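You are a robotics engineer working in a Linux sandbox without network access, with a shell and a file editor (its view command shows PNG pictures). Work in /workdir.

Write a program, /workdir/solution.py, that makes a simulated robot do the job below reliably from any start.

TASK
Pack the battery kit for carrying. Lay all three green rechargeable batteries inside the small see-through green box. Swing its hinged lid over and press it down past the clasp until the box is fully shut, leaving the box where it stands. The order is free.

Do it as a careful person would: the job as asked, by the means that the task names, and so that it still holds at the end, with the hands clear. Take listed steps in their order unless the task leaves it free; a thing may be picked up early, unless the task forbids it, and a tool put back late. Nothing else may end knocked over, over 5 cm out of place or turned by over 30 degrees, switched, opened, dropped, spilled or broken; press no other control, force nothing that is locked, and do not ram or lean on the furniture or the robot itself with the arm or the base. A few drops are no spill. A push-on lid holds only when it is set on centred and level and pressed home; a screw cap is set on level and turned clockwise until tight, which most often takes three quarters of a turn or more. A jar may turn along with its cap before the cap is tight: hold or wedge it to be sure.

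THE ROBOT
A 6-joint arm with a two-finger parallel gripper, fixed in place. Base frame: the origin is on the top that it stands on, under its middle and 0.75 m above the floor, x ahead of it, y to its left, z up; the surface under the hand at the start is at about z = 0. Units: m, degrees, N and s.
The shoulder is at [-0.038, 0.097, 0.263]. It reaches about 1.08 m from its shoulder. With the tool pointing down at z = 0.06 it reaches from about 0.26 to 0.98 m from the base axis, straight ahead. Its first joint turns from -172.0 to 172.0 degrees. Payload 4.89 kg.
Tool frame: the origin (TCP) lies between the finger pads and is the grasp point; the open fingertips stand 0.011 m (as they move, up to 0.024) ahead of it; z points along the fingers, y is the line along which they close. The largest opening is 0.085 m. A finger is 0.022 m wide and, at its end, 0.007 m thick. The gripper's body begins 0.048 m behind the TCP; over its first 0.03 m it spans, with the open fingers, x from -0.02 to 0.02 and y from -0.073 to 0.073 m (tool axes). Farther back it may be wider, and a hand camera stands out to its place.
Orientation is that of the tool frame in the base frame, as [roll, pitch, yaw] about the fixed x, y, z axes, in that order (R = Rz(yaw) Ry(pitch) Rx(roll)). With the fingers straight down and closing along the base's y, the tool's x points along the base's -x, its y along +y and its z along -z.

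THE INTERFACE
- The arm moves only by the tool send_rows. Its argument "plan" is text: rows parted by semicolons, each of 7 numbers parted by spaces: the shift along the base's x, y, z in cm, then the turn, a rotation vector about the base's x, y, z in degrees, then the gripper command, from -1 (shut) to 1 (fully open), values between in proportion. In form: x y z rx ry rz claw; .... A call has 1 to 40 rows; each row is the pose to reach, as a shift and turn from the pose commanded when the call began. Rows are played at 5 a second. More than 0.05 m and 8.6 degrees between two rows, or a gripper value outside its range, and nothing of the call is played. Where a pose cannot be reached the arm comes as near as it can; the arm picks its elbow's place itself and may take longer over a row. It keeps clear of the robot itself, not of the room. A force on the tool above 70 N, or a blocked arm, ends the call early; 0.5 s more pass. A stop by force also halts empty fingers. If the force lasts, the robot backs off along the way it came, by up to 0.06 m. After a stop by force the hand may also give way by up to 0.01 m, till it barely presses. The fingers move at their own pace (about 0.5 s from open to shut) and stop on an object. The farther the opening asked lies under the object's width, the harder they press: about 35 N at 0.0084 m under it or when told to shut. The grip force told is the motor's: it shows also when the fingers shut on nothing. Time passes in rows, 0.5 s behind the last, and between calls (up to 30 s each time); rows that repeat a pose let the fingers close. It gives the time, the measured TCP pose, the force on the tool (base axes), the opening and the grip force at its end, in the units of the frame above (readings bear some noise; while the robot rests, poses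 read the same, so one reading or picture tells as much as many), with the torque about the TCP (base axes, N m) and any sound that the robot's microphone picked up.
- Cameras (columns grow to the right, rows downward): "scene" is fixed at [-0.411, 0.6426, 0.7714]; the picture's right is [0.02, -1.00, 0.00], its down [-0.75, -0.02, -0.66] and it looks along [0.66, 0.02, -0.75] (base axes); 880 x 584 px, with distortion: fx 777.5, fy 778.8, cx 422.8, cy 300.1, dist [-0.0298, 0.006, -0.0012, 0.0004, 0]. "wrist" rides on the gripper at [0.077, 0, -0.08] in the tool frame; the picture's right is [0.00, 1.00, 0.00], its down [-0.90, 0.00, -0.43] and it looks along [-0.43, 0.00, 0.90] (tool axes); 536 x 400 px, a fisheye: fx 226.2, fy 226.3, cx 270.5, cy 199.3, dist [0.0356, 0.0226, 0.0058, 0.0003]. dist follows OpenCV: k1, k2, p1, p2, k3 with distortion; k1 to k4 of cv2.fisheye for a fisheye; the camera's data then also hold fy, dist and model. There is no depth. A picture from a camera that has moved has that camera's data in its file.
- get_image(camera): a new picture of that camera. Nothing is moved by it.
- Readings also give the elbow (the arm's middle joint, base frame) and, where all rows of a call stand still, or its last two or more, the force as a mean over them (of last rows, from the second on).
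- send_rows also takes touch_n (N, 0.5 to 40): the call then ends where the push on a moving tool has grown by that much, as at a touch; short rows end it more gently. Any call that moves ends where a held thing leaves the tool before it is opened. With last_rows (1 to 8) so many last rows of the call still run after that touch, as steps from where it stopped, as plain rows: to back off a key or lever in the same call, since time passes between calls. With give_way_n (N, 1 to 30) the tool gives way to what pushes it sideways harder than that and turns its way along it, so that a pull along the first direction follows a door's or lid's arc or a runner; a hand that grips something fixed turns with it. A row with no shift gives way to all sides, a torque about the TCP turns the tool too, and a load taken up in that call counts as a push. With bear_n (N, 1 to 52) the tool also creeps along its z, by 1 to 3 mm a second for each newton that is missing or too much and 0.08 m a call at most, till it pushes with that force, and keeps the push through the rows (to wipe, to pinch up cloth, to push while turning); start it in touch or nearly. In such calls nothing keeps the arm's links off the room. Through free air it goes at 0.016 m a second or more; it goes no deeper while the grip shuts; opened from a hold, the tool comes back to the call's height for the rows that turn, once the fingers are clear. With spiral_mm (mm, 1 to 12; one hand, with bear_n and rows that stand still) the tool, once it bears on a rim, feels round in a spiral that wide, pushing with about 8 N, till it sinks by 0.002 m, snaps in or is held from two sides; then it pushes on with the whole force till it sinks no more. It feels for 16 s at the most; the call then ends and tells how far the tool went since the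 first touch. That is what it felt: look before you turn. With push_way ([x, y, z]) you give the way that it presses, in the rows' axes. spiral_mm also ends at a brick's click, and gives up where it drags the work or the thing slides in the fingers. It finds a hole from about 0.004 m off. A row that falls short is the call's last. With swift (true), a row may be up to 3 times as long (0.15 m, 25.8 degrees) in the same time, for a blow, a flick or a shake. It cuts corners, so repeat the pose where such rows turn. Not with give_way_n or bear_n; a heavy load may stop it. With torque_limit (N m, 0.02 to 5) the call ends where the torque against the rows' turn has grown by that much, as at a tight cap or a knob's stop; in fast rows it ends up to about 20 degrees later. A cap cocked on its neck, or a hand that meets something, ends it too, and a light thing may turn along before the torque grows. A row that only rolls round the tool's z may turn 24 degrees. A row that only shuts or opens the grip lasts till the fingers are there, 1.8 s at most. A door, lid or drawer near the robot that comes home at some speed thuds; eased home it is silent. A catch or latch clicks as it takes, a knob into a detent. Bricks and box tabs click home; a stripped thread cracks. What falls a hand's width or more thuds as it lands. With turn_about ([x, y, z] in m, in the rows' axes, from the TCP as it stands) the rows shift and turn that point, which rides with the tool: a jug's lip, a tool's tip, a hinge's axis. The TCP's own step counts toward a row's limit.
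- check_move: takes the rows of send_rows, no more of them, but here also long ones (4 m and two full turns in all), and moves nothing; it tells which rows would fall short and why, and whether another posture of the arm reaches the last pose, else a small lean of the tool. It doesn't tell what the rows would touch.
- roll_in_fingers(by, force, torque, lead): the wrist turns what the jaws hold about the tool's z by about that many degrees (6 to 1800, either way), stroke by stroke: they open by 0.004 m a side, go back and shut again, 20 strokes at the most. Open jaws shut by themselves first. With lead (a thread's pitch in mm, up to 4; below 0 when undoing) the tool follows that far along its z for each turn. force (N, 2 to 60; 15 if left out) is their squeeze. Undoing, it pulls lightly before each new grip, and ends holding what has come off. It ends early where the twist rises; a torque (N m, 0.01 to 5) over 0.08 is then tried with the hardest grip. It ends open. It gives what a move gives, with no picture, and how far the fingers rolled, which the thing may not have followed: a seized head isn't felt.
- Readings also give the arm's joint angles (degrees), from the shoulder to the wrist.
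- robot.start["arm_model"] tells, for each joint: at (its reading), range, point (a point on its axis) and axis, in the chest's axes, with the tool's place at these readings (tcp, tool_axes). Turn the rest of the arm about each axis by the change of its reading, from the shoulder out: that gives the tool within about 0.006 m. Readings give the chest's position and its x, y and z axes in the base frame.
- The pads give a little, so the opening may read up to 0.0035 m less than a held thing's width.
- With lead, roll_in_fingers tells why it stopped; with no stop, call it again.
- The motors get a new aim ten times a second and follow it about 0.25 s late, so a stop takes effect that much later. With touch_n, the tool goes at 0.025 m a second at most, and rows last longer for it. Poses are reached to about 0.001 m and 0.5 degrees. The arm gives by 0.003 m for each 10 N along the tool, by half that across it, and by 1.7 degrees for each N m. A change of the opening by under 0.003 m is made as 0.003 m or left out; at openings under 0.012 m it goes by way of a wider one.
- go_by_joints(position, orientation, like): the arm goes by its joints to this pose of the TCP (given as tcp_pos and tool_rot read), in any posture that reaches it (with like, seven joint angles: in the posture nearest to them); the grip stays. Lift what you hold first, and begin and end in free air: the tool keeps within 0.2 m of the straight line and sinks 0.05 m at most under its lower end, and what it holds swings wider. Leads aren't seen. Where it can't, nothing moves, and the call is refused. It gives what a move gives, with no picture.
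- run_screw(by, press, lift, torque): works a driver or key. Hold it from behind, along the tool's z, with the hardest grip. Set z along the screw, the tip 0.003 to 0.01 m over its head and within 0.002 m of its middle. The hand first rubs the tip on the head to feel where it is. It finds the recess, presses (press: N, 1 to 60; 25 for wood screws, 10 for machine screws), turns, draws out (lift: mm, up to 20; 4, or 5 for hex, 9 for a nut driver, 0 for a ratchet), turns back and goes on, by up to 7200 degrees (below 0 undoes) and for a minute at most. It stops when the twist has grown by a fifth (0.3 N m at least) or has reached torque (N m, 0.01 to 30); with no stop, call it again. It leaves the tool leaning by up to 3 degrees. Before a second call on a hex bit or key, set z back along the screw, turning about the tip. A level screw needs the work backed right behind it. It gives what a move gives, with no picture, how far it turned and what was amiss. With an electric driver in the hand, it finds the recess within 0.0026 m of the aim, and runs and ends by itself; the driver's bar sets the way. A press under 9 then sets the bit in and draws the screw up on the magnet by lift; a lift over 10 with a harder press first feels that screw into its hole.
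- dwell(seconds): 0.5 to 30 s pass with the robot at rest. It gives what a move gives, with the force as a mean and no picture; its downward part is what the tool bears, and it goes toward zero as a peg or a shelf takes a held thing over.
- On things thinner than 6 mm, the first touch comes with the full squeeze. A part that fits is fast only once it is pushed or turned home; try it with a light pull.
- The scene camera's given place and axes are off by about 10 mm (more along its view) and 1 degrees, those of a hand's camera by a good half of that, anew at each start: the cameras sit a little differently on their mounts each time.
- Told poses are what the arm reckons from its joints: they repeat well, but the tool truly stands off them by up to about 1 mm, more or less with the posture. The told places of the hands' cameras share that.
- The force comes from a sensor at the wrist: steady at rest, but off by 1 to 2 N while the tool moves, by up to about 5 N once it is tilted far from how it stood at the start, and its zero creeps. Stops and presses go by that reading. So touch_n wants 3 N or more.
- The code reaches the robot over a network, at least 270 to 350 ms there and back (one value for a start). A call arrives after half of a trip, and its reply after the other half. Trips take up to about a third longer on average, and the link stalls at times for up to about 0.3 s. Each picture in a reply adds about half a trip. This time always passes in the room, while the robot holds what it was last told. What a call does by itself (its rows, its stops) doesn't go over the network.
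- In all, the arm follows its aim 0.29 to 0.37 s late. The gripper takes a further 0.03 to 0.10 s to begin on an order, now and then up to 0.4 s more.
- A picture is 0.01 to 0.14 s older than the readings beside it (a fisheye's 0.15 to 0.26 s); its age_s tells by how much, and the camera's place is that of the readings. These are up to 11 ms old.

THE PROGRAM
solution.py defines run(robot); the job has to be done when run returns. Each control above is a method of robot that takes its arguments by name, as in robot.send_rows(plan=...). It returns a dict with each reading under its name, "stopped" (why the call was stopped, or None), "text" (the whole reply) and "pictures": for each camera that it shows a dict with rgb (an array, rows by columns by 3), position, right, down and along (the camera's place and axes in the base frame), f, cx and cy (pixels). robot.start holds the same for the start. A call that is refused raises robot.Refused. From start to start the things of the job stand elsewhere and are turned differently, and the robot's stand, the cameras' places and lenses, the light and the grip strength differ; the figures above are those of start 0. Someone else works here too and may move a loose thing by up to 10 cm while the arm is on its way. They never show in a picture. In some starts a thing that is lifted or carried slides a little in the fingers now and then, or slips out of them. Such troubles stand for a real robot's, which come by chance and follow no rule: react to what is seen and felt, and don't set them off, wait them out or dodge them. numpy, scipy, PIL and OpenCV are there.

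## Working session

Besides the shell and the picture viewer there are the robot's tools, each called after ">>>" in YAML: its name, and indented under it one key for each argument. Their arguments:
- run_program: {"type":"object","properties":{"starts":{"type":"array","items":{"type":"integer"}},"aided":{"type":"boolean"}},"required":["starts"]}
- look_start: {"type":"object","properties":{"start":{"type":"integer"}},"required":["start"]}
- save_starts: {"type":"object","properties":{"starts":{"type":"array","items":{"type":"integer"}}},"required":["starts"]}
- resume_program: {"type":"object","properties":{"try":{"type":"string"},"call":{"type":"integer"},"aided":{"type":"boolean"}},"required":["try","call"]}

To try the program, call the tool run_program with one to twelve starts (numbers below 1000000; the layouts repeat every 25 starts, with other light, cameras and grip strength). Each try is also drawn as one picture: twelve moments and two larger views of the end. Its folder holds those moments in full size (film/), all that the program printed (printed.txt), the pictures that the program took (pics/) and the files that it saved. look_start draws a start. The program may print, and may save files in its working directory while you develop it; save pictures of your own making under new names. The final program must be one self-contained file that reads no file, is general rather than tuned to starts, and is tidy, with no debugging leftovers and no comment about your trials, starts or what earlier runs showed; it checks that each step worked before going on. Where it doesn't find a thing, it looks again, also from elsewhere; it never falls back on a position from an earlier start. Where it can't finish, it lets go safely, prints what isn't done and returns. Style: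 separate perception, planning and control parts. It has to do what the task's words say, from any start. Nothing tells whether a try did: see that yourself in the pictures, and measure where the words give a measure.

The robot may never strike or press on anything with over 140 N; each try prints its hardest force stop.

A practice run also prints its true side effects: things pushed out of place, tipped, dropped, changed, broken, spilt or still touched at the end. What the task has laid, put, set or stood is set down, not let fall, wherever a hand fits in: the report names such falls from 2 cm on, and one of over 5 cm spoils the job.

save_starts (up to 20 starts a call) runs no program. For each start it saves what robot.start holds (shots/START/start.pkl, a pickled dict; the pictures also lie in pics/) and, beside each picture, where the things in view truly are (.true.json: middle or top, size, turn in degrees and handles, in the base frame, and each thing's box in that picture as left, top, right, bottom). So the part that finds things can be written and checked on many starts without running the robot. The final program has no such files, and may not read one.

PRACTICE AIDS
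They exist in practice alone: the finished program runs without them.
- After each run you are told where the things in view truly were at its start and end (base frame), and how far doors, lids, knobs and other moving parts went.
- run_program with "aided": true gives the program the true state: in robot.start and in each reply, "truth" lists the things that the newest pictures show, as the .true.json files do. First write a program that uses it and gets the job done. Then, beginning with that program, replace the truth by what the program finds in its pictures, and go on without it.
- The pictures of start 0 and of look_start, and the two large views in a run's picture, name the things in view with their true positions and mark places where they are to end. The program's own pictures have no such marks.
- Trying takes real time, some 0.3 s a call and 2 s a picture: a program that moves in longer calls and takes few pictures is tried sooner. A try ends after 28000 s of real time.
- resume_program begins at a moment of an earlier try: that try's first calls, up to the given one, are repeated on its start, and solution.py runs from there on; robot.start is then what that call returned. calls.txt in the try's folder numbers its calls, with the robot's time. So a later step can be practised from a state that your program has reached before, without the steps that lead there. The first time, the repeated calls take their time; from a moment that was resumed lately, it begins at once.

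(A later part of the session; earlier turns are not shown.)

```bash
cd /workdir; mkdir -p dev out; cat > dev/mont.py <<'E'
import pickle,json,numpy as np,cv2
for s in range(40):
    d=pickle.load(open(f'shots/{s}/start.pkl','rb'))
    T=json.load(open(f'shots/{s}/pics/000_scene.true.json'))['things']
    print(s,d['tcp_pos'],d['tool_rot'],d['pictures']['scene']['position'],d['pictures']['scene']['along'])
    for t in T:
        if 'batter' in t['name'] or 'green' in t['name']:
            print('    ',{k:v for k,v in t.items() if k not in('moves','foot_top_z','tilt','box')})
for k in range(5):
    ims=[]
    for s in range(k*6,k*6+6):
        d=pickle.load(open(f'shots/{s}/start.pkl','rb'))
        im=d['pictures']['scene']['rgb'][:,:,::-1].copy()
        cv2.putText(im,str(s),(10,30),0,1,(0,0,255),2)
        ims.append(im)
    cv2.imwrite(f'out/m{k}.png',np.vstack([np.hstack(ims[i:i+2]) for i in (0,2,4)]))
E
python3 dev/mont.py
```

```text
0 [0.2659, 0.4007, 0.2898] [-180.0, -0.1, 180.0] [-0.411   0.6426  0.7714] [ 0.6587  0.0156 -0.7522]
     {'name': 'rechargeable battery', 'centre': [0.28, 0.678, 0.007], 'size': [0.05, 0.014, 0.014], 'yaw': -91.0}
     {'name': 'green box', 'top': [0.114, 0.75, 0.002], 'size': [0.095, 0.064], 'yaw': 90.0}
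     {'name': 'rechargeable battery', 'centre': [0.226, 0.591, 0.007], 'size': [0.05, 0.014, 0.014], 'yaw': 77.0}
     {'name': 'rechargeable battery', 'centre': [-0.019, 0.899, 0.007], 'size': [0.05, 0.014, 0.014], 'yaw': 23.0}
     {'name': 'green box lid', 'centre': [0.056, 0.75, 0.055], 'handles': [[0.045, 0.75, 0.089]], 'axis': [0.0, -1.0, 0.0], 'pivot': [0.078, 0.75, 0.022], 'now': 115.0, 'shut_open': [0.0, 115.0]}
1 [0.4452, -0.1185, 0.2748] [180.0, 0.1, 180.0] [ 1.088  -0.4903  0.6323] [-0.7918  0.2176 -0.5707]
     {'name': 'rechargeable battery', 'centre': [0.467, -0.614, 0.007], 'size': [0.05, 0.014, 0.014], 'yaw': -23.0}
     {'name': 'green box', 'top': [0.499, -0.35, 0.002], 'size': [0.095, 0.064], 'yaw': 135.0}
     {'name': 'rechargeable battery', 'centre': [0.572, -0.033, 0.007], 'size': [0.05, 0.014, 0.014], 'yaw': -38.0}
     {'name': 'rechargeable battery', 'centre': [0.271, -0.191, 0.007], 'size': [0.05, 0.014, 0.014], 'yaw': 130.0}
     {'name': 'green box lid', 'centre': [0.458, -0.391, 0.055], 'handles': [[0.45, -0.399, 0.089]], 'axis': [0.71, -0.71, 0.0], 'pivot': [0.473, -0.375, 0.022], 'now': 115.0, 'shut_open': [0.0, 115.0]}
     {'name': 'battery tester', 'centre': [0.442, -0.025, 0.016], 'size': [0.074, 0.105, 0.031], 'yaw': -45.0}
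     {'name': 'green box', 'centre': [0.499, -0.349, 0.011], 'size': [0.103, 0.073, 0.022], 'yaw': 135.0}
     {'name': 'battery charger', 'centre': [0.431, 0.177, 0.02], 'size': [0.08, 0.115, 0.039], 'yaw': -45.0}
2 [0.1292, -0.5693, 0.3161] [-180.0, 0.0, -180.0] [ 0.4669 -1.0465  0.6595] [-0.0944  0.8033 -0.5881]
     {'name': 'rechargeable battery', 'centre': [0.623, -0.454, 0.007], 'size': [0.05, 0.014, 0.014], 'yaw': 79.0}
     {'name': 'green box', 'top': [0.586, -0.373, 0.002], 'size': [0.095, 0.064], 'yaw': 135.0}
     {'name': 'rechargeable battery', 'centre': [0.741, -0.261, 0.007], 'size': [0.05, 0.014, 0.014], 'yaw': -1.0}
     {'name': 'rechargeable battery', 'centre': [0.2, -0.315, 0.007], 'size': [0.05, 0.014, 0.014], 'yaw': -109.0}
     {'name': 'green box lid', 'centre': [0.545, -0.414, 0.055], 'handles': [[0.536, -0.422, 0.089]], 'axis': [0.71, -0.71, 0.0], 'pivot': [0.56, -0.399, 0.022], 'now': 115.0, 'shut_open': [0.0, 115.0]}
3 [0.3989, 0.3076, 0.3157] [-180.0, 0.0, 180.0] [1.1107 0.3132 0.723 ] [-0.6448 -0.3004 -0.7028]
     {'name': 'rechargeable battery', 'centre': [0.533, -0.054, 0.007], 'size': [0.05, 0.014, 0.014], 'yaw': -157.0}
     {'name': 'green box', 'top': [0.667, 0.1, 0.002], 'size': [0.095, 0.064], 'yaw': 0.0}
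     {'name': 'rechargeable battery', 'centre': [0.602, -0.055, 0.007], 'size': [0.05, 0.014, 0.014], 'yaw': 92.0}
     {'name': 'rechargeable battery', 'centre': [0.844, -0.062, 0.007], 'size': [0.05, 0.014, 0.014], 'yaw': -123.0}
     {'name': 'green box lid', 'centre': [0.667, 0.157, 0.055], 'handles': [[0.667, 0.169, 0.089]], 'axis': [-1.0, 0.0, 0.0], 'pivot': [0.667, 0.136, 0.022], 'now': 115.0, 'shut_open': [0.0, 115.0]}
4 [0.5025, -0.2653, 0.2505] [180.0, 0.1, -180.0] [ 1.2222 -0.3743  0.5858] [-0.7222  0.4509 -0.5246]
     {'name': 'rechargeable battery', 'centre': [0.808, 0.095, 0.007], 'size': [0.05, 0.014, 0.014], 'yaw': -106.0}
     {'name': 'green box', 'top': [0.721, 0.15, 0.002], 'size': [0.095, 0.064], 'yaw': -180.0}
     {'name': 'rechargeable battery', 'centre': [0.847, 0.16, 0.007], 'size': [0.05, 0.014, 0.014], 'yaw': -155.0}
     {'name': 'rechargeable battery', 'centre': [0.69, 0.06, 0.007], 'size': [0.05, 0.014, 0.014], 'yaw': -22.0}
     {'name': 'green box lid', 'centre': [0.721, 0.092, 0.055], 'handles': [[0.721, 0.08, 0.089]], 'axis': [1.0, 0.0, 0.0], 'pivot': [0.721, 0.114, 0.022], 'now': 115.0, 'shut_open': [0.0, 115.0]}
5 [0.3618, -0.2617, 0.299] [180.0, 0.0, 180.0] [ 0.8804 -0.6364  0.5837] [-0.6364  0.4743 -0.6083]
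     {'name': 'rechargeable battery', 'centre': [0.376, -0.51, 0.007], 'size': [0.05, 0.014, 0.014], 'yaw': -124.0}
     {'name': 'green box', 'top': [0.504, -0.345, 0.002], 'size': [0.095, 0.064], 'yaw': 135.0}
     {'name': 'rechargeable battery', 'centre': [0.549, -0.102, 0.007], 'size': [0.05, 0.014, 0.014], 'yaw': -109.0}
     {'name': 'rechargeable battery', 'centre': [0.378, -0.398, 0.007], 'size': [0.05, 0.014, 0.014], 'yaw': -172.0}
     {'name': 'green box lid', 'centre': [0.463, -0.386, 0.055], 'handles': [[0.454, -0.394, 0.089]], 'axis': [0.71, -0.71, 0.0], 'pivot': [0.478, -0.37, 0.022], 'now': 115.0, 'shut_open': [0.0, 115.0]}
     {'name': 'green box', 'centre': [0.504, -0.345, 0.011], 'size': [0.103, 0.073, 0.022], 'yaw': 135.0}
     {'name': 'battery tester', 'centre': [0.447, -0.02, 0.016], 'size': [0.074, 0.105, 0.031], 'yaw': -45.0}
6 [0.4059, 0.1547, 0.3062] [180.0, 0.0, 180.0] [ 0.8199 -0.3809  0.7833] [-0.1688  0.5652 -0.8075]
     {'name': 'rechargeable battery', 'centre': [0.924, -0.048, 0.007], 'size': [0.05, 0.014, 0.014], 'yaw': 60.0}
     {'name': 'green box', 'top': [0.727, 0.15, 0.002], 'size': [0.095, 0.064], 'yaw': -180.0}
     {'name': 'rechargeable battery', 'centre': [0.912, 0.268, 0.007], 'size': [0.05, 0.014, 0.014], 'yaw': 162.0}
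     {'name': 'rechargeable battery', 'centre': [0.711, -0.023, 0.007], 'size': [0.05, 0.014, 0.014], 'yaw': -95.0}
     {'name': 'green box lid', 'centre': [0.727, 0.092, 0.055], 'handles': [[0.727, 0.08, 0.089]], 'axis': [1.0, 0.0, 0.0], 'pivot': [0.727, 0.114, 0.022], 'now': 115.0, 'shut_open': [0.0, 115.0]}
     {'name': 'battery tester', 'centre': [0.457, 0.34, 0.016], 'size': [0.074, 0.105, 0.031], 'yaw': 0.0}
     {'name': 'green box', 'centre': [0.727, 0.15, 0.011], 'size': [0.103, 0.073, 0.022], 'yaw': -180.0}
7 [0.5392, -0.1418, 0.2501] [180.0, 0.0, -179.9] [-0.4373 -0.6774  0.8693] [ 0.6898  0.4083 -0.5979]
     {'name': 'rechargeable battery', 'centre': [0.648, -0.431, 0.007], 'size': [0.05, 0.014, 0.014], 'yaw': -133.0}
     {'name': 'green box', 'top': [0.489, -0.359, 0.002], 'size': [0.095, 0.064], 'yaw': 135.0}
     {'name': 'rechargeable battery', 'centre': [0.532, 0.038, 0.007], 'size': [0.05, 0.014, 0.014], 'yaw': 160.0}
     {'name': 'rechargeable battery', 'centre': [0.22, -0.244, 0.007], 'size': [0.05, 0.014, 0.014], 'yaw': 59.0}
     {'name': 'green box lid', 'centre': [0.449, -0.4, 0.055], 'handles': [[0.44, -0.408, 0.089]], 'axis': [0.71, -0.71, 0.0], 'pivot': [0.464, -0.384, 0.022], 'now': 115.0, 'shut_open': [0.0, 115.0]}
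     {'name': 'battery tester', 'centre': [0.433, -0.034, 0.016], 'size': [0.074, 0.105, 0.031], 'yaw': -45.0}
     {'name': 'green box', 'centre': [0.49, -0.359, 0.011], 'size': [0.103, 0.073, 0.022], 'yaw': 135.0}
     {'name': 'battery charger', 'centre': [0.431, 0.177, 0.02], 'size': [0.08, 0.115, 0.039], 'yaw': -45.0}
8 [0.4374, 0.0075, 0.2999] [-179.9, 0.1, -180.0] [1.3005 0.052  0.9849] [-0.6586  0.0207 -0.7522]
     {'name': 'rechargeable battery', 'centre': [0.799, 0.066, 0.007], 'size': [0.05, 0.014, 0.014], 'yaw': -167.0}
     {'name': 'green box', 'top': [0.6, 0.103, 0.002], 'size': [0.095, 0.064], 'yaw': -180.0}
     {'name': 'rechargeable battery', 'centre': [0.463, 0.133, 0.007], 'size': [0.05, 0.014, 0.014], 'yaw': 125.0}
     {'name': 'rechargeable battery', 'centre': [0.638, 0.036, 0.007], 'size': [0.05, 0.014, 0.014], 'yaw': -171.0}
     {'name': 'green box lid', 'centre': [0.6, 0.045, 0.055], 'handles': [[0.6, 0.033, 0.089]], 'axis': [1.0, 0.0, 0.0], 'pivot': [0.6, 0.067, 0.022], 'now': 115.0, 'shut_open': [0.0, 115.0]}
     {'name': 'green box', 'centre': [0.6, 0.103, 0.011], 'size': [0.103, 0.073, 0.022], 'yaw': -180.0}
     {'name': 'battery tester', 'centre': [0.33, 0.293, 0.016], 'size': [0.074, 0.105, 0.031], 'yaw': 0.0}
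9 [0.2377, -0.5487, 0.3041] [179.9, 0.0, 179.9] [ 0.9624 -0.8212  0.7769] [-0.4524  0.5057 -0.7345]
     {'name': 'rechargeable battery', 'centre': [0.747, -0.583, 0.007], 'size': [0.05, 0.014, 0.014], 'yaw': -151.0}
     {'name': 'green box', 'top': [0.556, -0.344, 0.002], 'size': [0.095, 0.064], 'yaw': 135.0}
     {'name': 'rechargeable battery', 'centre': [0.733, 0.028, 0.007], 'size': [0.05, 0.014, 0.014], 'yaw': -109.0}
     {'name': 'rechargeable battery', 'centre': [0.56, -0.181, 0.007], 'size': [0.05, 0.014, 0.014], 'yaw': -72.0}
     {'name': 'green box lid', 'centre': [0.516, -0.385, 0.055], 'handles': [[0.507, -0.394, 0.089]], 'axis': [0.71, -0.71, 0.0], 'pivot': [0.531, -0.37, 0.022], 'now': 115.0, 'shut_open': [0.0, 115.0]}
10 [0.5219, 0.1226, 0.3054] [-180.0, -0.1, 179.9] [ 1.1825 -0.6891  0.6068] [-0.6768  0.4518 -0.5813]
     {'name': 'rechargeable battery', 'centre': [0.712, -0.579, 0.007], 'size': [0.05, 0.014, 0.014], 'yaw': 94.0}
     {'name': 'green box', 'top': [0.559, -0.289, 0.002], 'size': [0.095, 0.064], 'yaw': 135.0}
     {'name': 'rechargeable battery', 'centre': [0.634, -0.266, 0.007], 'size': [0.05, 0.014, 0.014], 'yaw': -35.0}
     {'name': 'rechargeable battery', 'centre': [0.511, -0.219, 0.007], 'size': [0.05, 0.014, 0.014], 'yaw': 37.0}
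     {'name': 'green box lid', 'centre': [0.519, -0.33, 0.055], 'handles': [[0.51, -0.338, 0.089]], 'axis': [0.71, -0.71, 0.0], 'pivot': [0.534, -0.314, 0.022], 'now': 115.0, 'shut_open': [0.0, 115.0]}
     {'name': 'battery tester', 'centre': [0.503, 0.036, 0.016], 'size': [0.074, 0.105, 0.031], 'yaw': -45.0}
     {'name': 'battery charger', 'centre': [0.431, 0.177, 0.02], 'size': [0.08, 0.115, 0.039], 'yaw': -45.0}
     {'name': 'battery charger plug', 'centre': [0.6, 0.374, 0.11], 'size': [0.036, 0.04, 0.043], 'yaw': -45.0}
     {'name': 'battery charger cord', 'centre': [0.537, 0.314, 0.016], 'corners': [[0.593, 0.365, 0.037], [0.591, 0.366, 0.066], [0.472, 0.218, 0.012], [0.472, 0.218, 0.012]], 'top_z': 0.08}
11 [0.1842, 0.5005, 0.2683] [180.0, 0.0, -180.0] [ 0.4126 -0.3183  0.6474] [ 0.0613  0.7969 -0.601 ]
     {'name': 'rechargeable battery', 'centre': [0.556, 0.146, 0.007], 'size': [0.05, 0.014, 0.014], 'yaw': -157.0}
     {'name': 'green box', 'top': [0.489, 0.43, 0.002], 'size': [0.095, 0.064], 'yaw': 45.0}
     {'name': 'rechargeable battery', 'centre': [0.75, 0.442, 0.007], 'size': [0.05, 0.014, 0.014], 'yaw': 129.0}
     {'name': 'rechargeable battery', 'centre': [0.731, 0.639, 0.007], 'size': [0.05, 0.014, 0.014], 'yaw': -80.0}
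     {'name': 'green box lid', 'centre': [0.448, 0.471, 0.055], 'handles': [[0.44, 0.479, 0.089]], 'axis': [-0.71, -0.71, 0.0], 'pivot': [0.464, 0.455, 0.022], 'now': 115.0, 'shut_open': [0.0, 115.0]}
     {'name': 'green box', 'centre': [0.49, 0.43, 0.011], 'size': [0.103, 0.073, 0.022], 'yaw': 45.0}
12 [0.569, -0.0683, 0.2278] [180.0, -0.1, -179.9] [ 0.8111 -0.6253  0.8024] [-0.4276  0.4198 -0.8006]
     {'name': 'rechargeable battery', 'centre': [0.487, -0.494, 0.007], 'size': [0.05, 0.014, 0.014], 'yaw': 62.0}
     {'name': 'green box', 'top': [0.438, -0.411, 0.002], 'size': [0.095, 0.064], 'yaw': 135.0}
     {'name': 'rechargeable battery', 'centre': [0.685, -0.433, 0.007], 'size': [0.05, 0.014, 0.014], 'yaw': -42.0}
     {'name': 'rechargeable battery', 'centre': [0.236, -0.257, 0.007], 'size': [0.05, 0.014, 0.014], 'yaw': -70.0}
     {'name': 'green box lid', 'centre': [0.397, -0.452, 0.055], 'handles': [[0.389, -0.46, 0.089]], 'axis': [0.71, -0.71, 0.0], 'pivot': [0.412, -0.436, 0.022], 'now': 115.0, 'shut_open': [0.0, 115.0]}
     {'name': 'battery tester', 'centre': [0.381, -0.085, 0.016], 'size': [0.074, 0.105, 0.031], 'yaw': -45.0}
     {'name': 'battery charger', 'centre': [0.431, 0.177, 0.02], 'size': [0.08, 0.115, 0.039], 'yaw': -45.0}
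     {'name': 'green box', 'centre': [0.438, -0.41, 0.011], 'size': [0.103, 0.073, 0.022], 'yaw': 135.0}
     {'name': 'battery charger cord', 'centre': [0.537, 0.314, 0.016], 'corners': [[0.593, 0.365, 0.037], [0.591, 0.366, 0.066], [0.472, 0.218, 0.012], [0.472, 0.218, 0.012]], 'top_z': 0.08}
13 [0.508, 0.1652, 0.3149] [180.0, 0.0, -180.0] [ 1.0784 -0.3338  0.6744] [-0.5561  0.5522 -0.6211]
     {'name': 'rechargeable battery', 'centre': [0.903, 0.244, 0.007], 'size': [0.05, 0.014, 0.014], 'yaw': -139.0}
     {'name': 'green box', 'top': [0.758, 0.15, 0.002], 'size': [0.095, 0.064], 'yaw': -180.0}
     {'name': 'rechargeable battery', 'centre': [0.722, 0.265, 0.007], 'size': [0.05, 0.014, 0.014], 'yaw': 135.0}
     {'name': 'rechargeable battery', 'centre': [0.447, 0.016, 0.007], 'size': [0.05, 0.014, 0.014], 'yaw': 104.0}
     {'name': 'green box lid', 'centre': [0.758, 0.092, 0.055], 'handles': [[0.758, 0.08, 0.089]], 'axis': [1.0, 0.0, 0.0], 'pivot': [0.758, 0.114, 0.022], 'now': 115.0, 'shut_open': [0.0, 115.0]}
     {'name': 'battery tester', 'centre': [0.488, 0.34, 0.016], 'size': [0.074, 0.105, 0.031], 'yaw': 0.0}
     {'name': 'green box', 'centre': [0.758, 0.15, 0.011], 'size': [0.103, 0.073, 0.022], 'yaw': -180.0}
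14 [0.6243, 0.0274, 0.2268] [180.0, 0.0, -180.0] [ 0.0461 -0.5227  0.7392] [ 0.559  0.511 -0.653]
     {'name': 'rechargeable battery', 'centre': [0.846, -0.185, 0.007], 'size': [0.05, 0.014, 0.014], 'yaw': -63.0}
     {'name': 'green box', 'top': [0.584, -0.264, 0.002], 'size': [0.095, 0.064], 'yaw': 135.0}
     {'name': 'rechargeable battery', 'centre': [0.741, -0.172, 0.007], 'size': [0.05, 0.014, 0.014], 'yaw': 11.0}
     {'name': 'rechargeable battery', 'centre': [0.562, -0.009, 0.007], 'size': [0.05, 0.014, 0.014], 'yaw': 99.0}
     {'name': 'green box lid', 'centre': [0.543, -0.305, 0.055], 'handles': [[0.535, -0.313, 0.089]], 'axis': [0.71, -0.71, 0.0], 'pivot': [0.559, -0.29, 0.022], 'now': 115.0, 'shut_open': [0.0, 115.0]}
     {'name': 'battery tester', 'centre': [0.527, 0.061, 0.016], 'size': [0.074, 0.105, 0.031], 'yaw': -45.0}
     {'name': 'battery charger', 'centre': [0.431, 0.177, 0.02], 'size': [0.08, 0.115, 0.039], 'yaw': -45.0}
     {'name': 'battery charger plug', 'centre': [0.6, 0.374, 0.11], 'size': [0.036, 0.04, 0.043], 'yaw': -45.0}
     {'name': 'green box', 'centre': [0.585, -0.264, 0.011], 'size': [0.103, 0.073, 0.022], 'yaw': 135.0}
     {'name': 'battery charger cord', 'centre': [0.537, 0.314, 0.016], 'corners': [[0.593, 0.365, 0.037], [0.591, 0.366, 0.066], [0.472, 0.218, 0.012], [0.472, 0.218, 0.012]], 'top_z': 0.08}
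15 [0.514, -0.0645, 0.32] [-180.0, 0.0, 180.0] [-0.0121 -0.5467  0.6759] [ 0.5501  0.6441 -0.5314]
     {'name': 'rechargeable battery', 'centre': [0.983, 0.059, 0.007], 'size': [0.05, 0.014, 0.014], 'yaw': -57.0}
     {'name': 'green box', 'top': [0.6, -0.031, 0.002], 'size': [0.095, 0.064], 'yaw': -180.0}
     {'name': 'rechargeable battery', 'centre': [0.449, 0.062, 0.007], 'size': [0.05, 0.014, 0.014], 'yaw': 90.0}
     {'name': 'rechargeable battery', 'centre': [0.339, 0.031, 0.007], 'size': [0.05, 0.014, 0.014], 'yaw': -167.0}
     {'name': 'green box lid', 'centre': [0.6, -0.089, 0.055], 'handles': [[0.6, -0.101, 0.089]], 'axis': [1.0, 0.0, 0.0], 'pivot': [0.6, -0.067, 0.022], 'now': 115.0, 'shut_open': [0.0, 115.0]}
< truncated lines 125-184 >
...0.064], 'yaw': 90.0}
     {'name': 'rechargeable battery', 'centre': [0.534, 0.549, 0.007], 'size': [0.05, 0.014, 0.014], 'yaw': 19.0}
     {'name': 'rechargeable battery', 'centre': [0.029, 0.886, 0.007], 'size': [0.05, 0.014, 0.014], 'yaw': 81.0}
     {'name': 'green box lid', 'centre': [0.092, 0.609, 0.055], 'handles': [[0.081, 0.609, 0.089]], 'axis': [0.0, -1.0, 0.0], 'pivot': [0.114, 0.609, 0.022], 'now': 115.0, 'shut_open': [0.0, 115.0]}
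     {'name': 'green box', 'centre': [0.151, 0.609, 0.011], 'size': [0.103, 0.073, 0.022], 'yaw': 90.0}
24 [0.2633, -0.4948, 0.2703] [180.0, 0.0, 180.0] [ 0.7508 -0.778   0.7612] [-0.359   0.5673 -0.7411]
     {'name': 'rechargeable battery', 'centre': [0.745, -0.373, 0.007], 'size': [0.05, 0.014, 0.014], 'yaw': -83.0}
     {'name': 'green box', 'top': [0.564, -0.285, 0.002], 'size': [0.095, 0.064], 'yaw': 135.0}
     {'name': 'rechargeable battery', 'centre': [0.675, -0.191, 0.007], 'size': [0.05, 0.014, 0.014], 'yaw': -33.0}
     {'name': 'rechargeable battery', 'centre': [0.284, -0.27, 0.007], 'size': [0.05, 0.014, 0.014], 'yaw': -72.0}
     {'name': 'green box lid', 'centre': [0.523, -0.326, 0.055], 'handles': [[0.515, -0.334, 0.089]], 'axis': [0.71, -0.71, 0.0], 'pivot': [0.538, -0.31, 0.022], 'now': 115.0, 'shut_open': [0.0, 115.0]}
25 [0.4658, 0.3361, 0.282] [179.9, -0.1, 180.0] [0.18   1.1523 0.8336] [-0.0155 -0.589  -0.808 ]
     {'name': 'rechargeable battery', 'centre': [0.28, 0.678, 0.007], 'size': [0.05, 0.014, 0.014], 'yaw': -91.0}
     {'name': 'green box', 'top': [0.114, 0.75, 0.002], 'size': [0.095, 0.064], 'yaw': 90.0}
     {'name': 'rechargeable battery', 'centre': [0.226, 0.591, 0.007], 'size': [0.05, 0.014, 0.014], 'yaw': 77.0}
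     {'name': 'rechargeable battery', 'centre': [-0.019, 0.899, 0.007], 'size': [0.05, 0.014, 0.014], 'yaw': 23.0}
     {'name': 'green box lid', 'centre': [0.056, 0.75, 0.055], 'handles': [[0.045, 0.75, 0.089]], 'axis': [0.0, -1.0, 0.0], 'pivot': [0.078, 0.75, 0.022], 'now': 115.0, 'shut_open': [0.0, 115.0]}
26 [0.0908, -0.4492, 0.2294] [-180.0, 0.0, 180.0] [0.4092 0.3063 0.8074] [-0.032  -0.6531 -0.7566]
     {'name': 'rechargeable battery', 'centre': [0.467, -0.614, 0.007], 'size': [0.05, 0.014, 0.014], 'yaw': -23.0}
     {'name': 'green box', 'top': [0.499, -0.35, 0.002], 'size': [0.095, 0.064], 'yaw': 135.0}
     {'name': 'rechargeable battery', 'centre': [0.572, -0.033, 0.007], 'size': [0.05, 0.014, 0.014], 'yaw': -38.0}
     {'name': 'rechargeable battery', 'centre': [0.271, -0.191, 0.007], 'size': [0.05, 0.014, 0.014], 'yaw': 130.0}
     {'name': 'green box lid', 'centre': [0.458, -0.391, 0.055], 'handles': [[0.45, -0.399, 0.089]], 'axis': [0.71, -0.71, 0.0], 'pivot': [0.473, -0.375, 0.022], 'now': 115.0, 'shut_open': [0.0, 115.0]}
27 [0.5939, -0.1831, 0.294] [180.0, 0.0, -179.9] [ 0.8102 -0.7914  0.6802] [-0.3942  0.6269 -0.672 ]
     {'name': 'rechargeable battery', 'centre': [0.623, -0.454, 0.007], 'size': [0.05, 0.014, 0.014], 'yaw': 79.0}
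     {'name': 'green box', 'top': [0.586, -0.373, 0.002], 'size': [0.095, 0.064], 'yaw': 135.0}
     {'name': 'rechargeable battery', 'centre': [0.741, -0.261, 0.007], 'size': [0.05, 0.014, 0.014], 'yaw': -1.0}
     {'name': 'rechargeable battery', 'centre': [0.2, -0.315, 0.007], 'size': [0.05, 0.014, 0.014], 'yaw': -109.0}
     {'name': 'green box lid', 'centre': [0.545, -0.414, 0.055], 'handles': [[0.536, -0.422, 0.089]], 'axis': [0.71, -0.71, 0.0], 'pivot': [0.56, -0.399, 0.022], 'now': 115.0, 'shut_open': [0.0, 115.0]}
     {'name': 'battery tester', 'centre': [0.529, -0.048, 0.016], 'size': [0.074, 0.105, 0.031], 'yaw': -45.0}
     {'name': 'green box', 'centre': [0.586, -0.373, 0.011], 'size': [0.103, 0.073, 0.022], 'yaw': 135.0}
28 [0.3462, 0.2783, 0.2579] [180.0, -0.1, -180.0] [0.5248 0.712  0.6633] [ 0.0362 -0.8056 -0.5914]
     {'name': 'rechargeable battery', 'centre': [0.533, -0.054, 0.007], 'size': [0.05, 0.014, 0.014], 'yaw': -157.0}
     {'name': 'green box', 'top': [0.667, 0.1, 0.002], 'size': [0.095, 0.064], 'yaw': 0.0}
     {'name': 'rechargeable battery', 'centre': [0.602, -0.055, 0.007], 'size': [0.05, 0.014, 0.014], 'yaw': 92.0}
     {'name': 'rechargeable battery', 'centre': [0.844, -0.062, 0.007], 'size': [0.05, 0.014, 0.014], 'yaw': -123.0}
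     {'name': 'green box lid', 'centre': [0.667, 0.157, 0.055], 'handles': [[0.667, 0.169, 0.089]], 'axis': [-1.0, 0.0, 0.0], 'pivot': [0.667, 0.136, 0.022], 'now': 115.0, 'shut_open': [0.0, 115.0]}
     {'name': 'green box', 'centre': [0.667, 0.099, 0.011], 'size': [0.103, 0.073, 0.022], 'yaw': 0.0}
29 [0.5943, 0.0538, 0.2665] [-180.0, 0.0, 180.0] [ 1.1996 -0.0746  0.5953] [-0.7213  0.2542 -0.6443]
     {'name': 'rechargeable battery', 'centre': [0.808, 0.095, 0.007], 'size': [0.05, 0.014, 0.014], 'yaw': -106.0}
     {'name': 'green box', 'top': [0.721, 0.15, 0.002], 'size': [0.095, 0.064], 'yaw': -180.0}
     {'name': 'rechargeable battery', 'centre': [0.847, 0.16, 0.007], 'size': [0.05, 0.014, 0.014], 'yaw': -155.0}
     {'name': 'rechargeable battery', 'centre': [0.69, 0.06, 0.007], 'size': [0.05, 0.014, 0.014], 'yaw': -22.0}
     {'name': 'green box lid', 'centre': [0.721, 0.092, 0.055], 'handles': [[0.721, 0.08, 0.089]], 'axis': [1.0, 0.0, 0.0], 'pivot': [0.721, 0.114, 0.022], 'now': 115.0, 'shut_open': [0.0, 115.0]}
     {'name': 'green box', 'centre': [0.721, 0.15, 0.011], 'size': [0.103, 0.073, 0.022], 'yaw': -180.0}
     {'name': 'battery tester', 'centre': [0.451, 0.34, 0.016], 'size': [0.074, 0.105, 0.031], 'yaw': 0.0}
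30 [0.254, -0.4782, 0.2294] [180.0, 0.0, -179.9] [0.3467 0.395  0.5845] [ 0.0617 -0.8349 -0.5469]
     {'name': 'rechargeable battery', 'centre': [0.376, -0.511, 0.007], 'size': [0.05, 0.014, 0.014], 'yaw': -124.0}
     {'name': 'green box', 'top': [0.503, -0.345, 0.002], 'size': [0.095, 0.064], 'yaw': 135.0}
     {'name': 'rechargeable battery', 'centre': [0.549, -0.102, 0.007], 'size': [0.05, 0.014, 0.014], 'yaw': -109.0}
     {'name': 'rechargeable battery', 'centre': [0.378, -0.398, 0.007], 'size': [0.05, 0.014, 0.014], 'yaw': -172.0}
     {'name': 'green box lid', 'centre': [0.463, -0.386, 0.055], 'handles': [[0.454, -0.394, 0.089]], 'axis': [0.71, -0.71, 0.0], 'pivot': [0.478, -0.371, 0.022], 'now': 115.0, 'shut_open': [0.0, 115.0]}
     {'name': 'green box', 'centre': [0.504, -0.345, 0.011], 'size': [0.103, 0.073, 0.022], 'yaw': 135.0}
31 [0.4982, 0.3721, 0.233] [180.0, 0.0, -180.0] [ 1.3969 -0.095   1.0185] [-0.5874  0.1885 -0.7871]
     {'name': 'rechargeable battery', 'centre': [0.924, -0.048, 0.007], 'size': [0.05, 0.014, 0.014], 'yaw': 60.0}
     {'name': 'green box', 'top': [0.727, 0.15, 0.002], 'size': [0.095, 0.064], 'yaw': -180.0}
     {'name': 'rechargeable battery', 'centre': [0.912, 0.268, 0.007], 'size': [0.05, 0.014, 0.014], 'yaw': 162.0}
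     {'name': 'rechargeable battery', 'centre': [0.711, -0.023, 0.007], 'size': [0.05, 0.014, 0.014], 'yaw': -95.0}
     {'name': 'green box lid', 'centre': [0.727, 0.092, 0.055], 'handles': [[0.727, 0.08, 0.089]], 'axis': [1.0, 0.0, 0.0], 'pivot': [0.727, 0.114, 0.022], 'now': 115.0, 'shut_open': [0.0, 115.0]}
     {'name': 'battery tester', 'centre': [0.457, 0.34, 0.016], 'size': [0.074, 0.105, 0.031], 'yaw': 0.0}
     {'name': 'green box', 'centre': [0.727, 0.15, 0.011], 'size': [0.103, 0.073, 0.022], 'yaw': -180.0}
     {'name': 'battery charger', 'centre': [0.18, 0.43, 0.02], 'size': [0.08, 0.115, 0.039], 'yaw': 0.0}
32 [0.316, -0.5368, 0.2606] [179.9, 0.1, 180.0] [ 1.0278 -0.9899  0.8158] [-0.5255  0.61   -0.5931]
     {'name': 'rechargeable battery', 'centre': [0.648, -0.431, 0.007], 'size': [0.05, 0.014, 0.014], 'yaw': -133.0}
     {'name': 'green box', 'top': [0.489, -0.359, 0.002], 'size': [0.095, 0.064], 'yaw': 135.0}
     {'name': 'rechargeable battery', 'centre': [0.532, 0.038, 0.007], 'size': [0.05, 0.014, 0.014], 'yaw': 160.0}
     {'name': 'rechargeable battery', 'centre': [0.22, -0.244, 0.007], 'size': [0.05, 0.014, 0.014], 'yaw': 59.0}
     {'name': 'green box lid', 'centre': [0.448, -0.4, 0.055], 'handles': [[0.44, -0.408, 0.089]], 'axis': [0.71, -0.71, 0.0], 'pivot': [0.464, -0.385, 0.022], 'now': 115.0, 'shut_open': [0.0, 115.0]}
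     {'name': 'green box', 'centre': [0.49, -0.359, 0.011], 'size': [0.103, 0.073, 0.022], 'yaw': 135.0}
33 [0.4833, 0.1658, 0.282] [-180.0, 0.0, -180.0] [ 0.9813 -0.0935  0.7723] [-0.5527  0.2021 -0.8085]
     {'name': 'rechargeable battery', 'centre': [0.799, 0.066, 0.007], 'size': [0.05, 0.014, 0.014], 'yaw': -167.0}
     {'name': 'green box', 'top': [0.6, 0.103, 0.002], 'size': [0.095, 0.064], 'yaw': -180.0}
     {'name': 'rechargeable battery', 'centre': [0.463, 0.133, 0.007], 'size': [0.05, 0.014, 0.014], 'yaw': 125.0}
     {'name': 'rechargeable battery', 'centre': [0.638, 0.036, 0.007], 'size': [0.05, 0.014, 0.014], 'yaw': -171.0}
     {'name': 'green box lid', 'centre': [0.6, 0.045, 0.055], 'handles': [[0.6, 0.033, 0.089]], 'axis': [1.0, 0.0, 0.0], 'pivot': [0.6, 0.067, 0.022], 'now': 115.0, 'shut_open': [0.0, 115.0]}
     {'name': 'green box', 'centre': [0.6, 0.103, 0.011], 'size': [0.103, 0.073, 0.022], 'yaw': -180.0}
     {'name': 'battery tester', 'centre': [0.33, 0.293, 0.016], 'size': [0.074, 0.105, 0.031], 'yaw': 0.0}
34 [0.4999, -0.1129, 0.2944] [-180.0, 0.0, -179.9] [ 0.8731 -0.8506  0.6822] [-0.3322  0.6373 -0.6953]
     {'name': 'rechargeable battery', 'centre': [0.747, -0.582, 0.007], 'size': [0.05, 0.014, 0.014], 'yaw': -151.0}
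     {'name': 'green box', 'top': [0.557, -0.344, 0.002], 'size': [0.095, 0.064], 'yaw': 135.0}
     {'name': 'rechargeable battery', 'centre': [0.733, 0.028, 0.007], 'size': [0.05, 0.014, 0.014], 'yaw': -109.0}
     {'name': 'rechargeable battery', 'centre': [0.56, -0.181, 0.007], 'size': [0.05, 0.014, 0.014], 'yaw': -72.0}
     {'name': 'green box lid', 'centre': [0.516, -0.385, 0.055], 'handles': [[0.507, -0.393, 0.089]], 'axis': [0.71, -0.71, 0.0], 'pivot': [0.531, -0.37, 0.022], 'now': 115.0, 'shut_open': [0.0, 115.0]}
     {'name': 'battery tester', 'centre': [0.5, -0.019, 0.016], 'size': [0.074, 0.105, 0.031], 'yaw': -45.0}
     {'name': 'green box', 'centre': [0.557, -0.344, 0.011], 'size': [0.103, 0.073, 0.022], 'yaw': 135.0}
     {'name': 'battery charger', 'centre': [0.431, 0.177, 0.02], 'size': [0.08, 0.115, 0.039], 'yaw': -45.0}
35 [0.4927, -0.1021, 0.2671] [180.0, 0.0, -179.9] [ 1.3582 -0.585   0.9337] [-0.6975  0.1998 -0.6881]
     {'name': 'rechargeable battery', 'centre': [0.712, -0.579, 0.007], 'size': [0.05, 0.014, 0.014], 'yaw': 94.0}
     {'name': 'green box', 'top': [0.559, -0.289, 0.002], 'size': [0.095, 0.064], 'yaw': 135.0}
     {'name': 'rechargeable battery', 'centre': [0.634, -0.266, 0.007], 'size': [0.05, 0.014, 0.014], 'yaw': -35.0}
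     {'name': 'rechargeable battery', 'centre': [0.511, -0.219, 0.007], 'size': [0.05, 0.014, 0.014], 'yaw': 37.0}
     {'name': 'green box lid', 'centre': [0.519, -0.33, 0.055], 'handles': [[0.51, -0.338, 0.089]], 'axis': [0.71, -0.71, 0.0], 'pivot': [0.534, -0.314, 0.022], 'now': 115.0, 'shut_open': [0.0, 115.0]}
     {'name': 'battery tester', 'centre': [0.503, 0.036, 0.016], 'size': [0.074, 0.105, 0.031], 'yaw': -45.0}
     {'name': 'green box', 'centre': [0.56, -0.289, 0.011], 'size': [0.103, 0.073, 0.022], 'yaw': 135.0}
     {'name': 'battery charger', 'centre': [0.431, 0.177, 0.02], 'size': [0.08, 0.115, 0.039], 'yaw': -45.0}
36 [0.435, 0.0523, 0.2622] [180.0, 0.0, 180.0] [0.0315 0.6813 0.7733] [ 0.5895 -0.3958 -0.7041]
     {'name': 'rechargeable battery', 'centre': [0.556, 0.146, 0.007], 'size': [0.05, 0.014, 0.014], 'yaw': -157.0}
     {'name': 'green box', 'top': [0.489, 0.43, 0.002], 'size': [0.095, 0.064], 'yaw': 45.0}
     {'name': 'rechargeable battery', 'centre': [0.75, 0.442, 0.007], 'size': [0.05, 0.014, 0.014], 'yaw': 129.0}
     {'name': 'rechargeable battery', 'centre': [0.731, 0.639, 0.007], 'size': [0.05, 0.014, 0.014], 'yaw': -80.0}
     {'name': 'green box lid', 'centre': [0.448, 0.471, 0.055], 'handles': [[0.44, 0.479, 0.089]], 'axis': [-0.71, -0.71, 0.0], 'pivot': [0.464, 0.455, 0.022], 'now': 115.0, 'shut_open': [0.0, 115.0]}
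37 [0.5424, -0.3521, 0.2939] [-180.0, 0.1, 179.9] [-0.0578 -0.7948  0.6898] [ 0.4725  0.616  -0.6303]
     {'name': 'rechargeable battery', 'centre': [0.487, -0.494, 0.007], 'size': [0.05, 0.014, 0.014], 'yaw': 62.0}
     {'name': 'green box', 'top': [0.438, -0.411, 0.002], 'size': [0.095, 0.064], 'yaw': 135.0}
     {'name': 'rechargeable battery', 'centre': [0.685, -0.434, 0.007], 'size': [0.05, 0.014, 0.014], 'yaw': -42.0}
     {'name': 'rechargeable battery', 'centre': [0.236, -0.257, 0.007], 'size': [0.05, 0.014, 0.014], 'yaw': -70.0}
     {'name': 'green box lid', 'centre': [0.397, -0.452, 0.055], 'handles': [[0.389, -0.46, 0.089]], 'axis': [0.71, -0.71, 0.0], 'pivot': [0.412, -0.436, 0.022], 'now': 115.0, 'shut_open': [0.0, 115.0]}
     {'name': 'green box', 'centre': [0.438, -0.41, 0.011], 'size': [0.103, 0.073, 0.022], 'yaw': 135.0}
     {'name': 'battery tester', 'centre': [0.381, -0.086, 0.016], 'size': [0.074, 0.105, 0.031], 'yaw': -45.0}
38 [0.4944, 0.2271, 0.3047] [180.0, 0.0, -179.9] [ 1.3029 -0.0141  0.576 ] [-0.7984  0.2077 -0.5652]
     {'name': 'rechargeable battery', 'centre': [0.903, 0.244, 0.007], 'size': [0.05, 0.014, 0.014], 'yaw': -139.0}
     {'name': 'green box', 'top': [0.758, 0.15, 0.002], 'size': [0.095, 0.064], 'yaw': -180.0}
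     {'name': 'rechargeable battery', 'centre': [0.722, 0.265, 0.007], 'size': [0.05, 0.014, 0.014], 'yaw': 135.0}
     {'name': 'rechargeable battery', 'centre': [0.447, 0.016, 0.007], 'size': [0.05, 0.014, 0.014], 'yaw': 104.0}
     {'name': 'green box lid', 'centre': [0.758, 0.092, 0.055], 'handles': [[0.758, 0.08, 0.089]], 'axis': [1.0, 0.0, 0.0], 'pivot': [0.758, 0.114, 0.022], 'now': 115.0, 'shut_open': [0.0, 115.0]}
     {'name': 'battery tester', 'centre': [0.488, 0.34, 0.016], 'size': [0.074, 0.105, 0.031], 'yaw': 0.0}
     {'name': 'green box', 'centre': [0.758, 0.15, 0.011], 'size': [0.103, 0.073, 0.022], 'yaw': -180.0}
39 [0.4247, -0.3644, 0.3061] [-179.9, 0.0, -179.8] [ 1.0252 -0.245   0.8177] [-0.5329  0.0609 -0.844 ]
     {'name': 'rechargeable battery', 'centre': [0.846, -0.185, 0.007], 'size': [0.05, 0.014, 0.014], 'yaw': -63.0}
     {'name': 'green box', 'top': [0.584, -0.264, 0.002], 'size': [0.095, 0.064], 'yaw': 135.0}
     {'name': 'rechargeable battery', 'centre': [0.741, -0.172, 0.007], 'size': [0.05, 0.014, 0.014], 'yaw': 11.0}
     {'name': 'rechargeable battery', 'centre': [0.562, -0.009, 0.007], 'size': [0.05, 0.014, 0.014], 'yaw': 99.0}
     {'name': 'green box lid', 'centre': [0.543, -0.305, 0.055], 'handles': [[0.535, -0.313, 0.089]], 'axis': [0.71, -0.71, 0.0], 'pivot': [0.559, -0.29, 0.022], 'now': 115.0, 'shut_open': [0.0, 115.0]}
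     {'name': 'green box', 'centre': [0.585, -0.264, 0.011], 'size': [0.103, 0.073, 0.022], 'yaw': 135.0}
```

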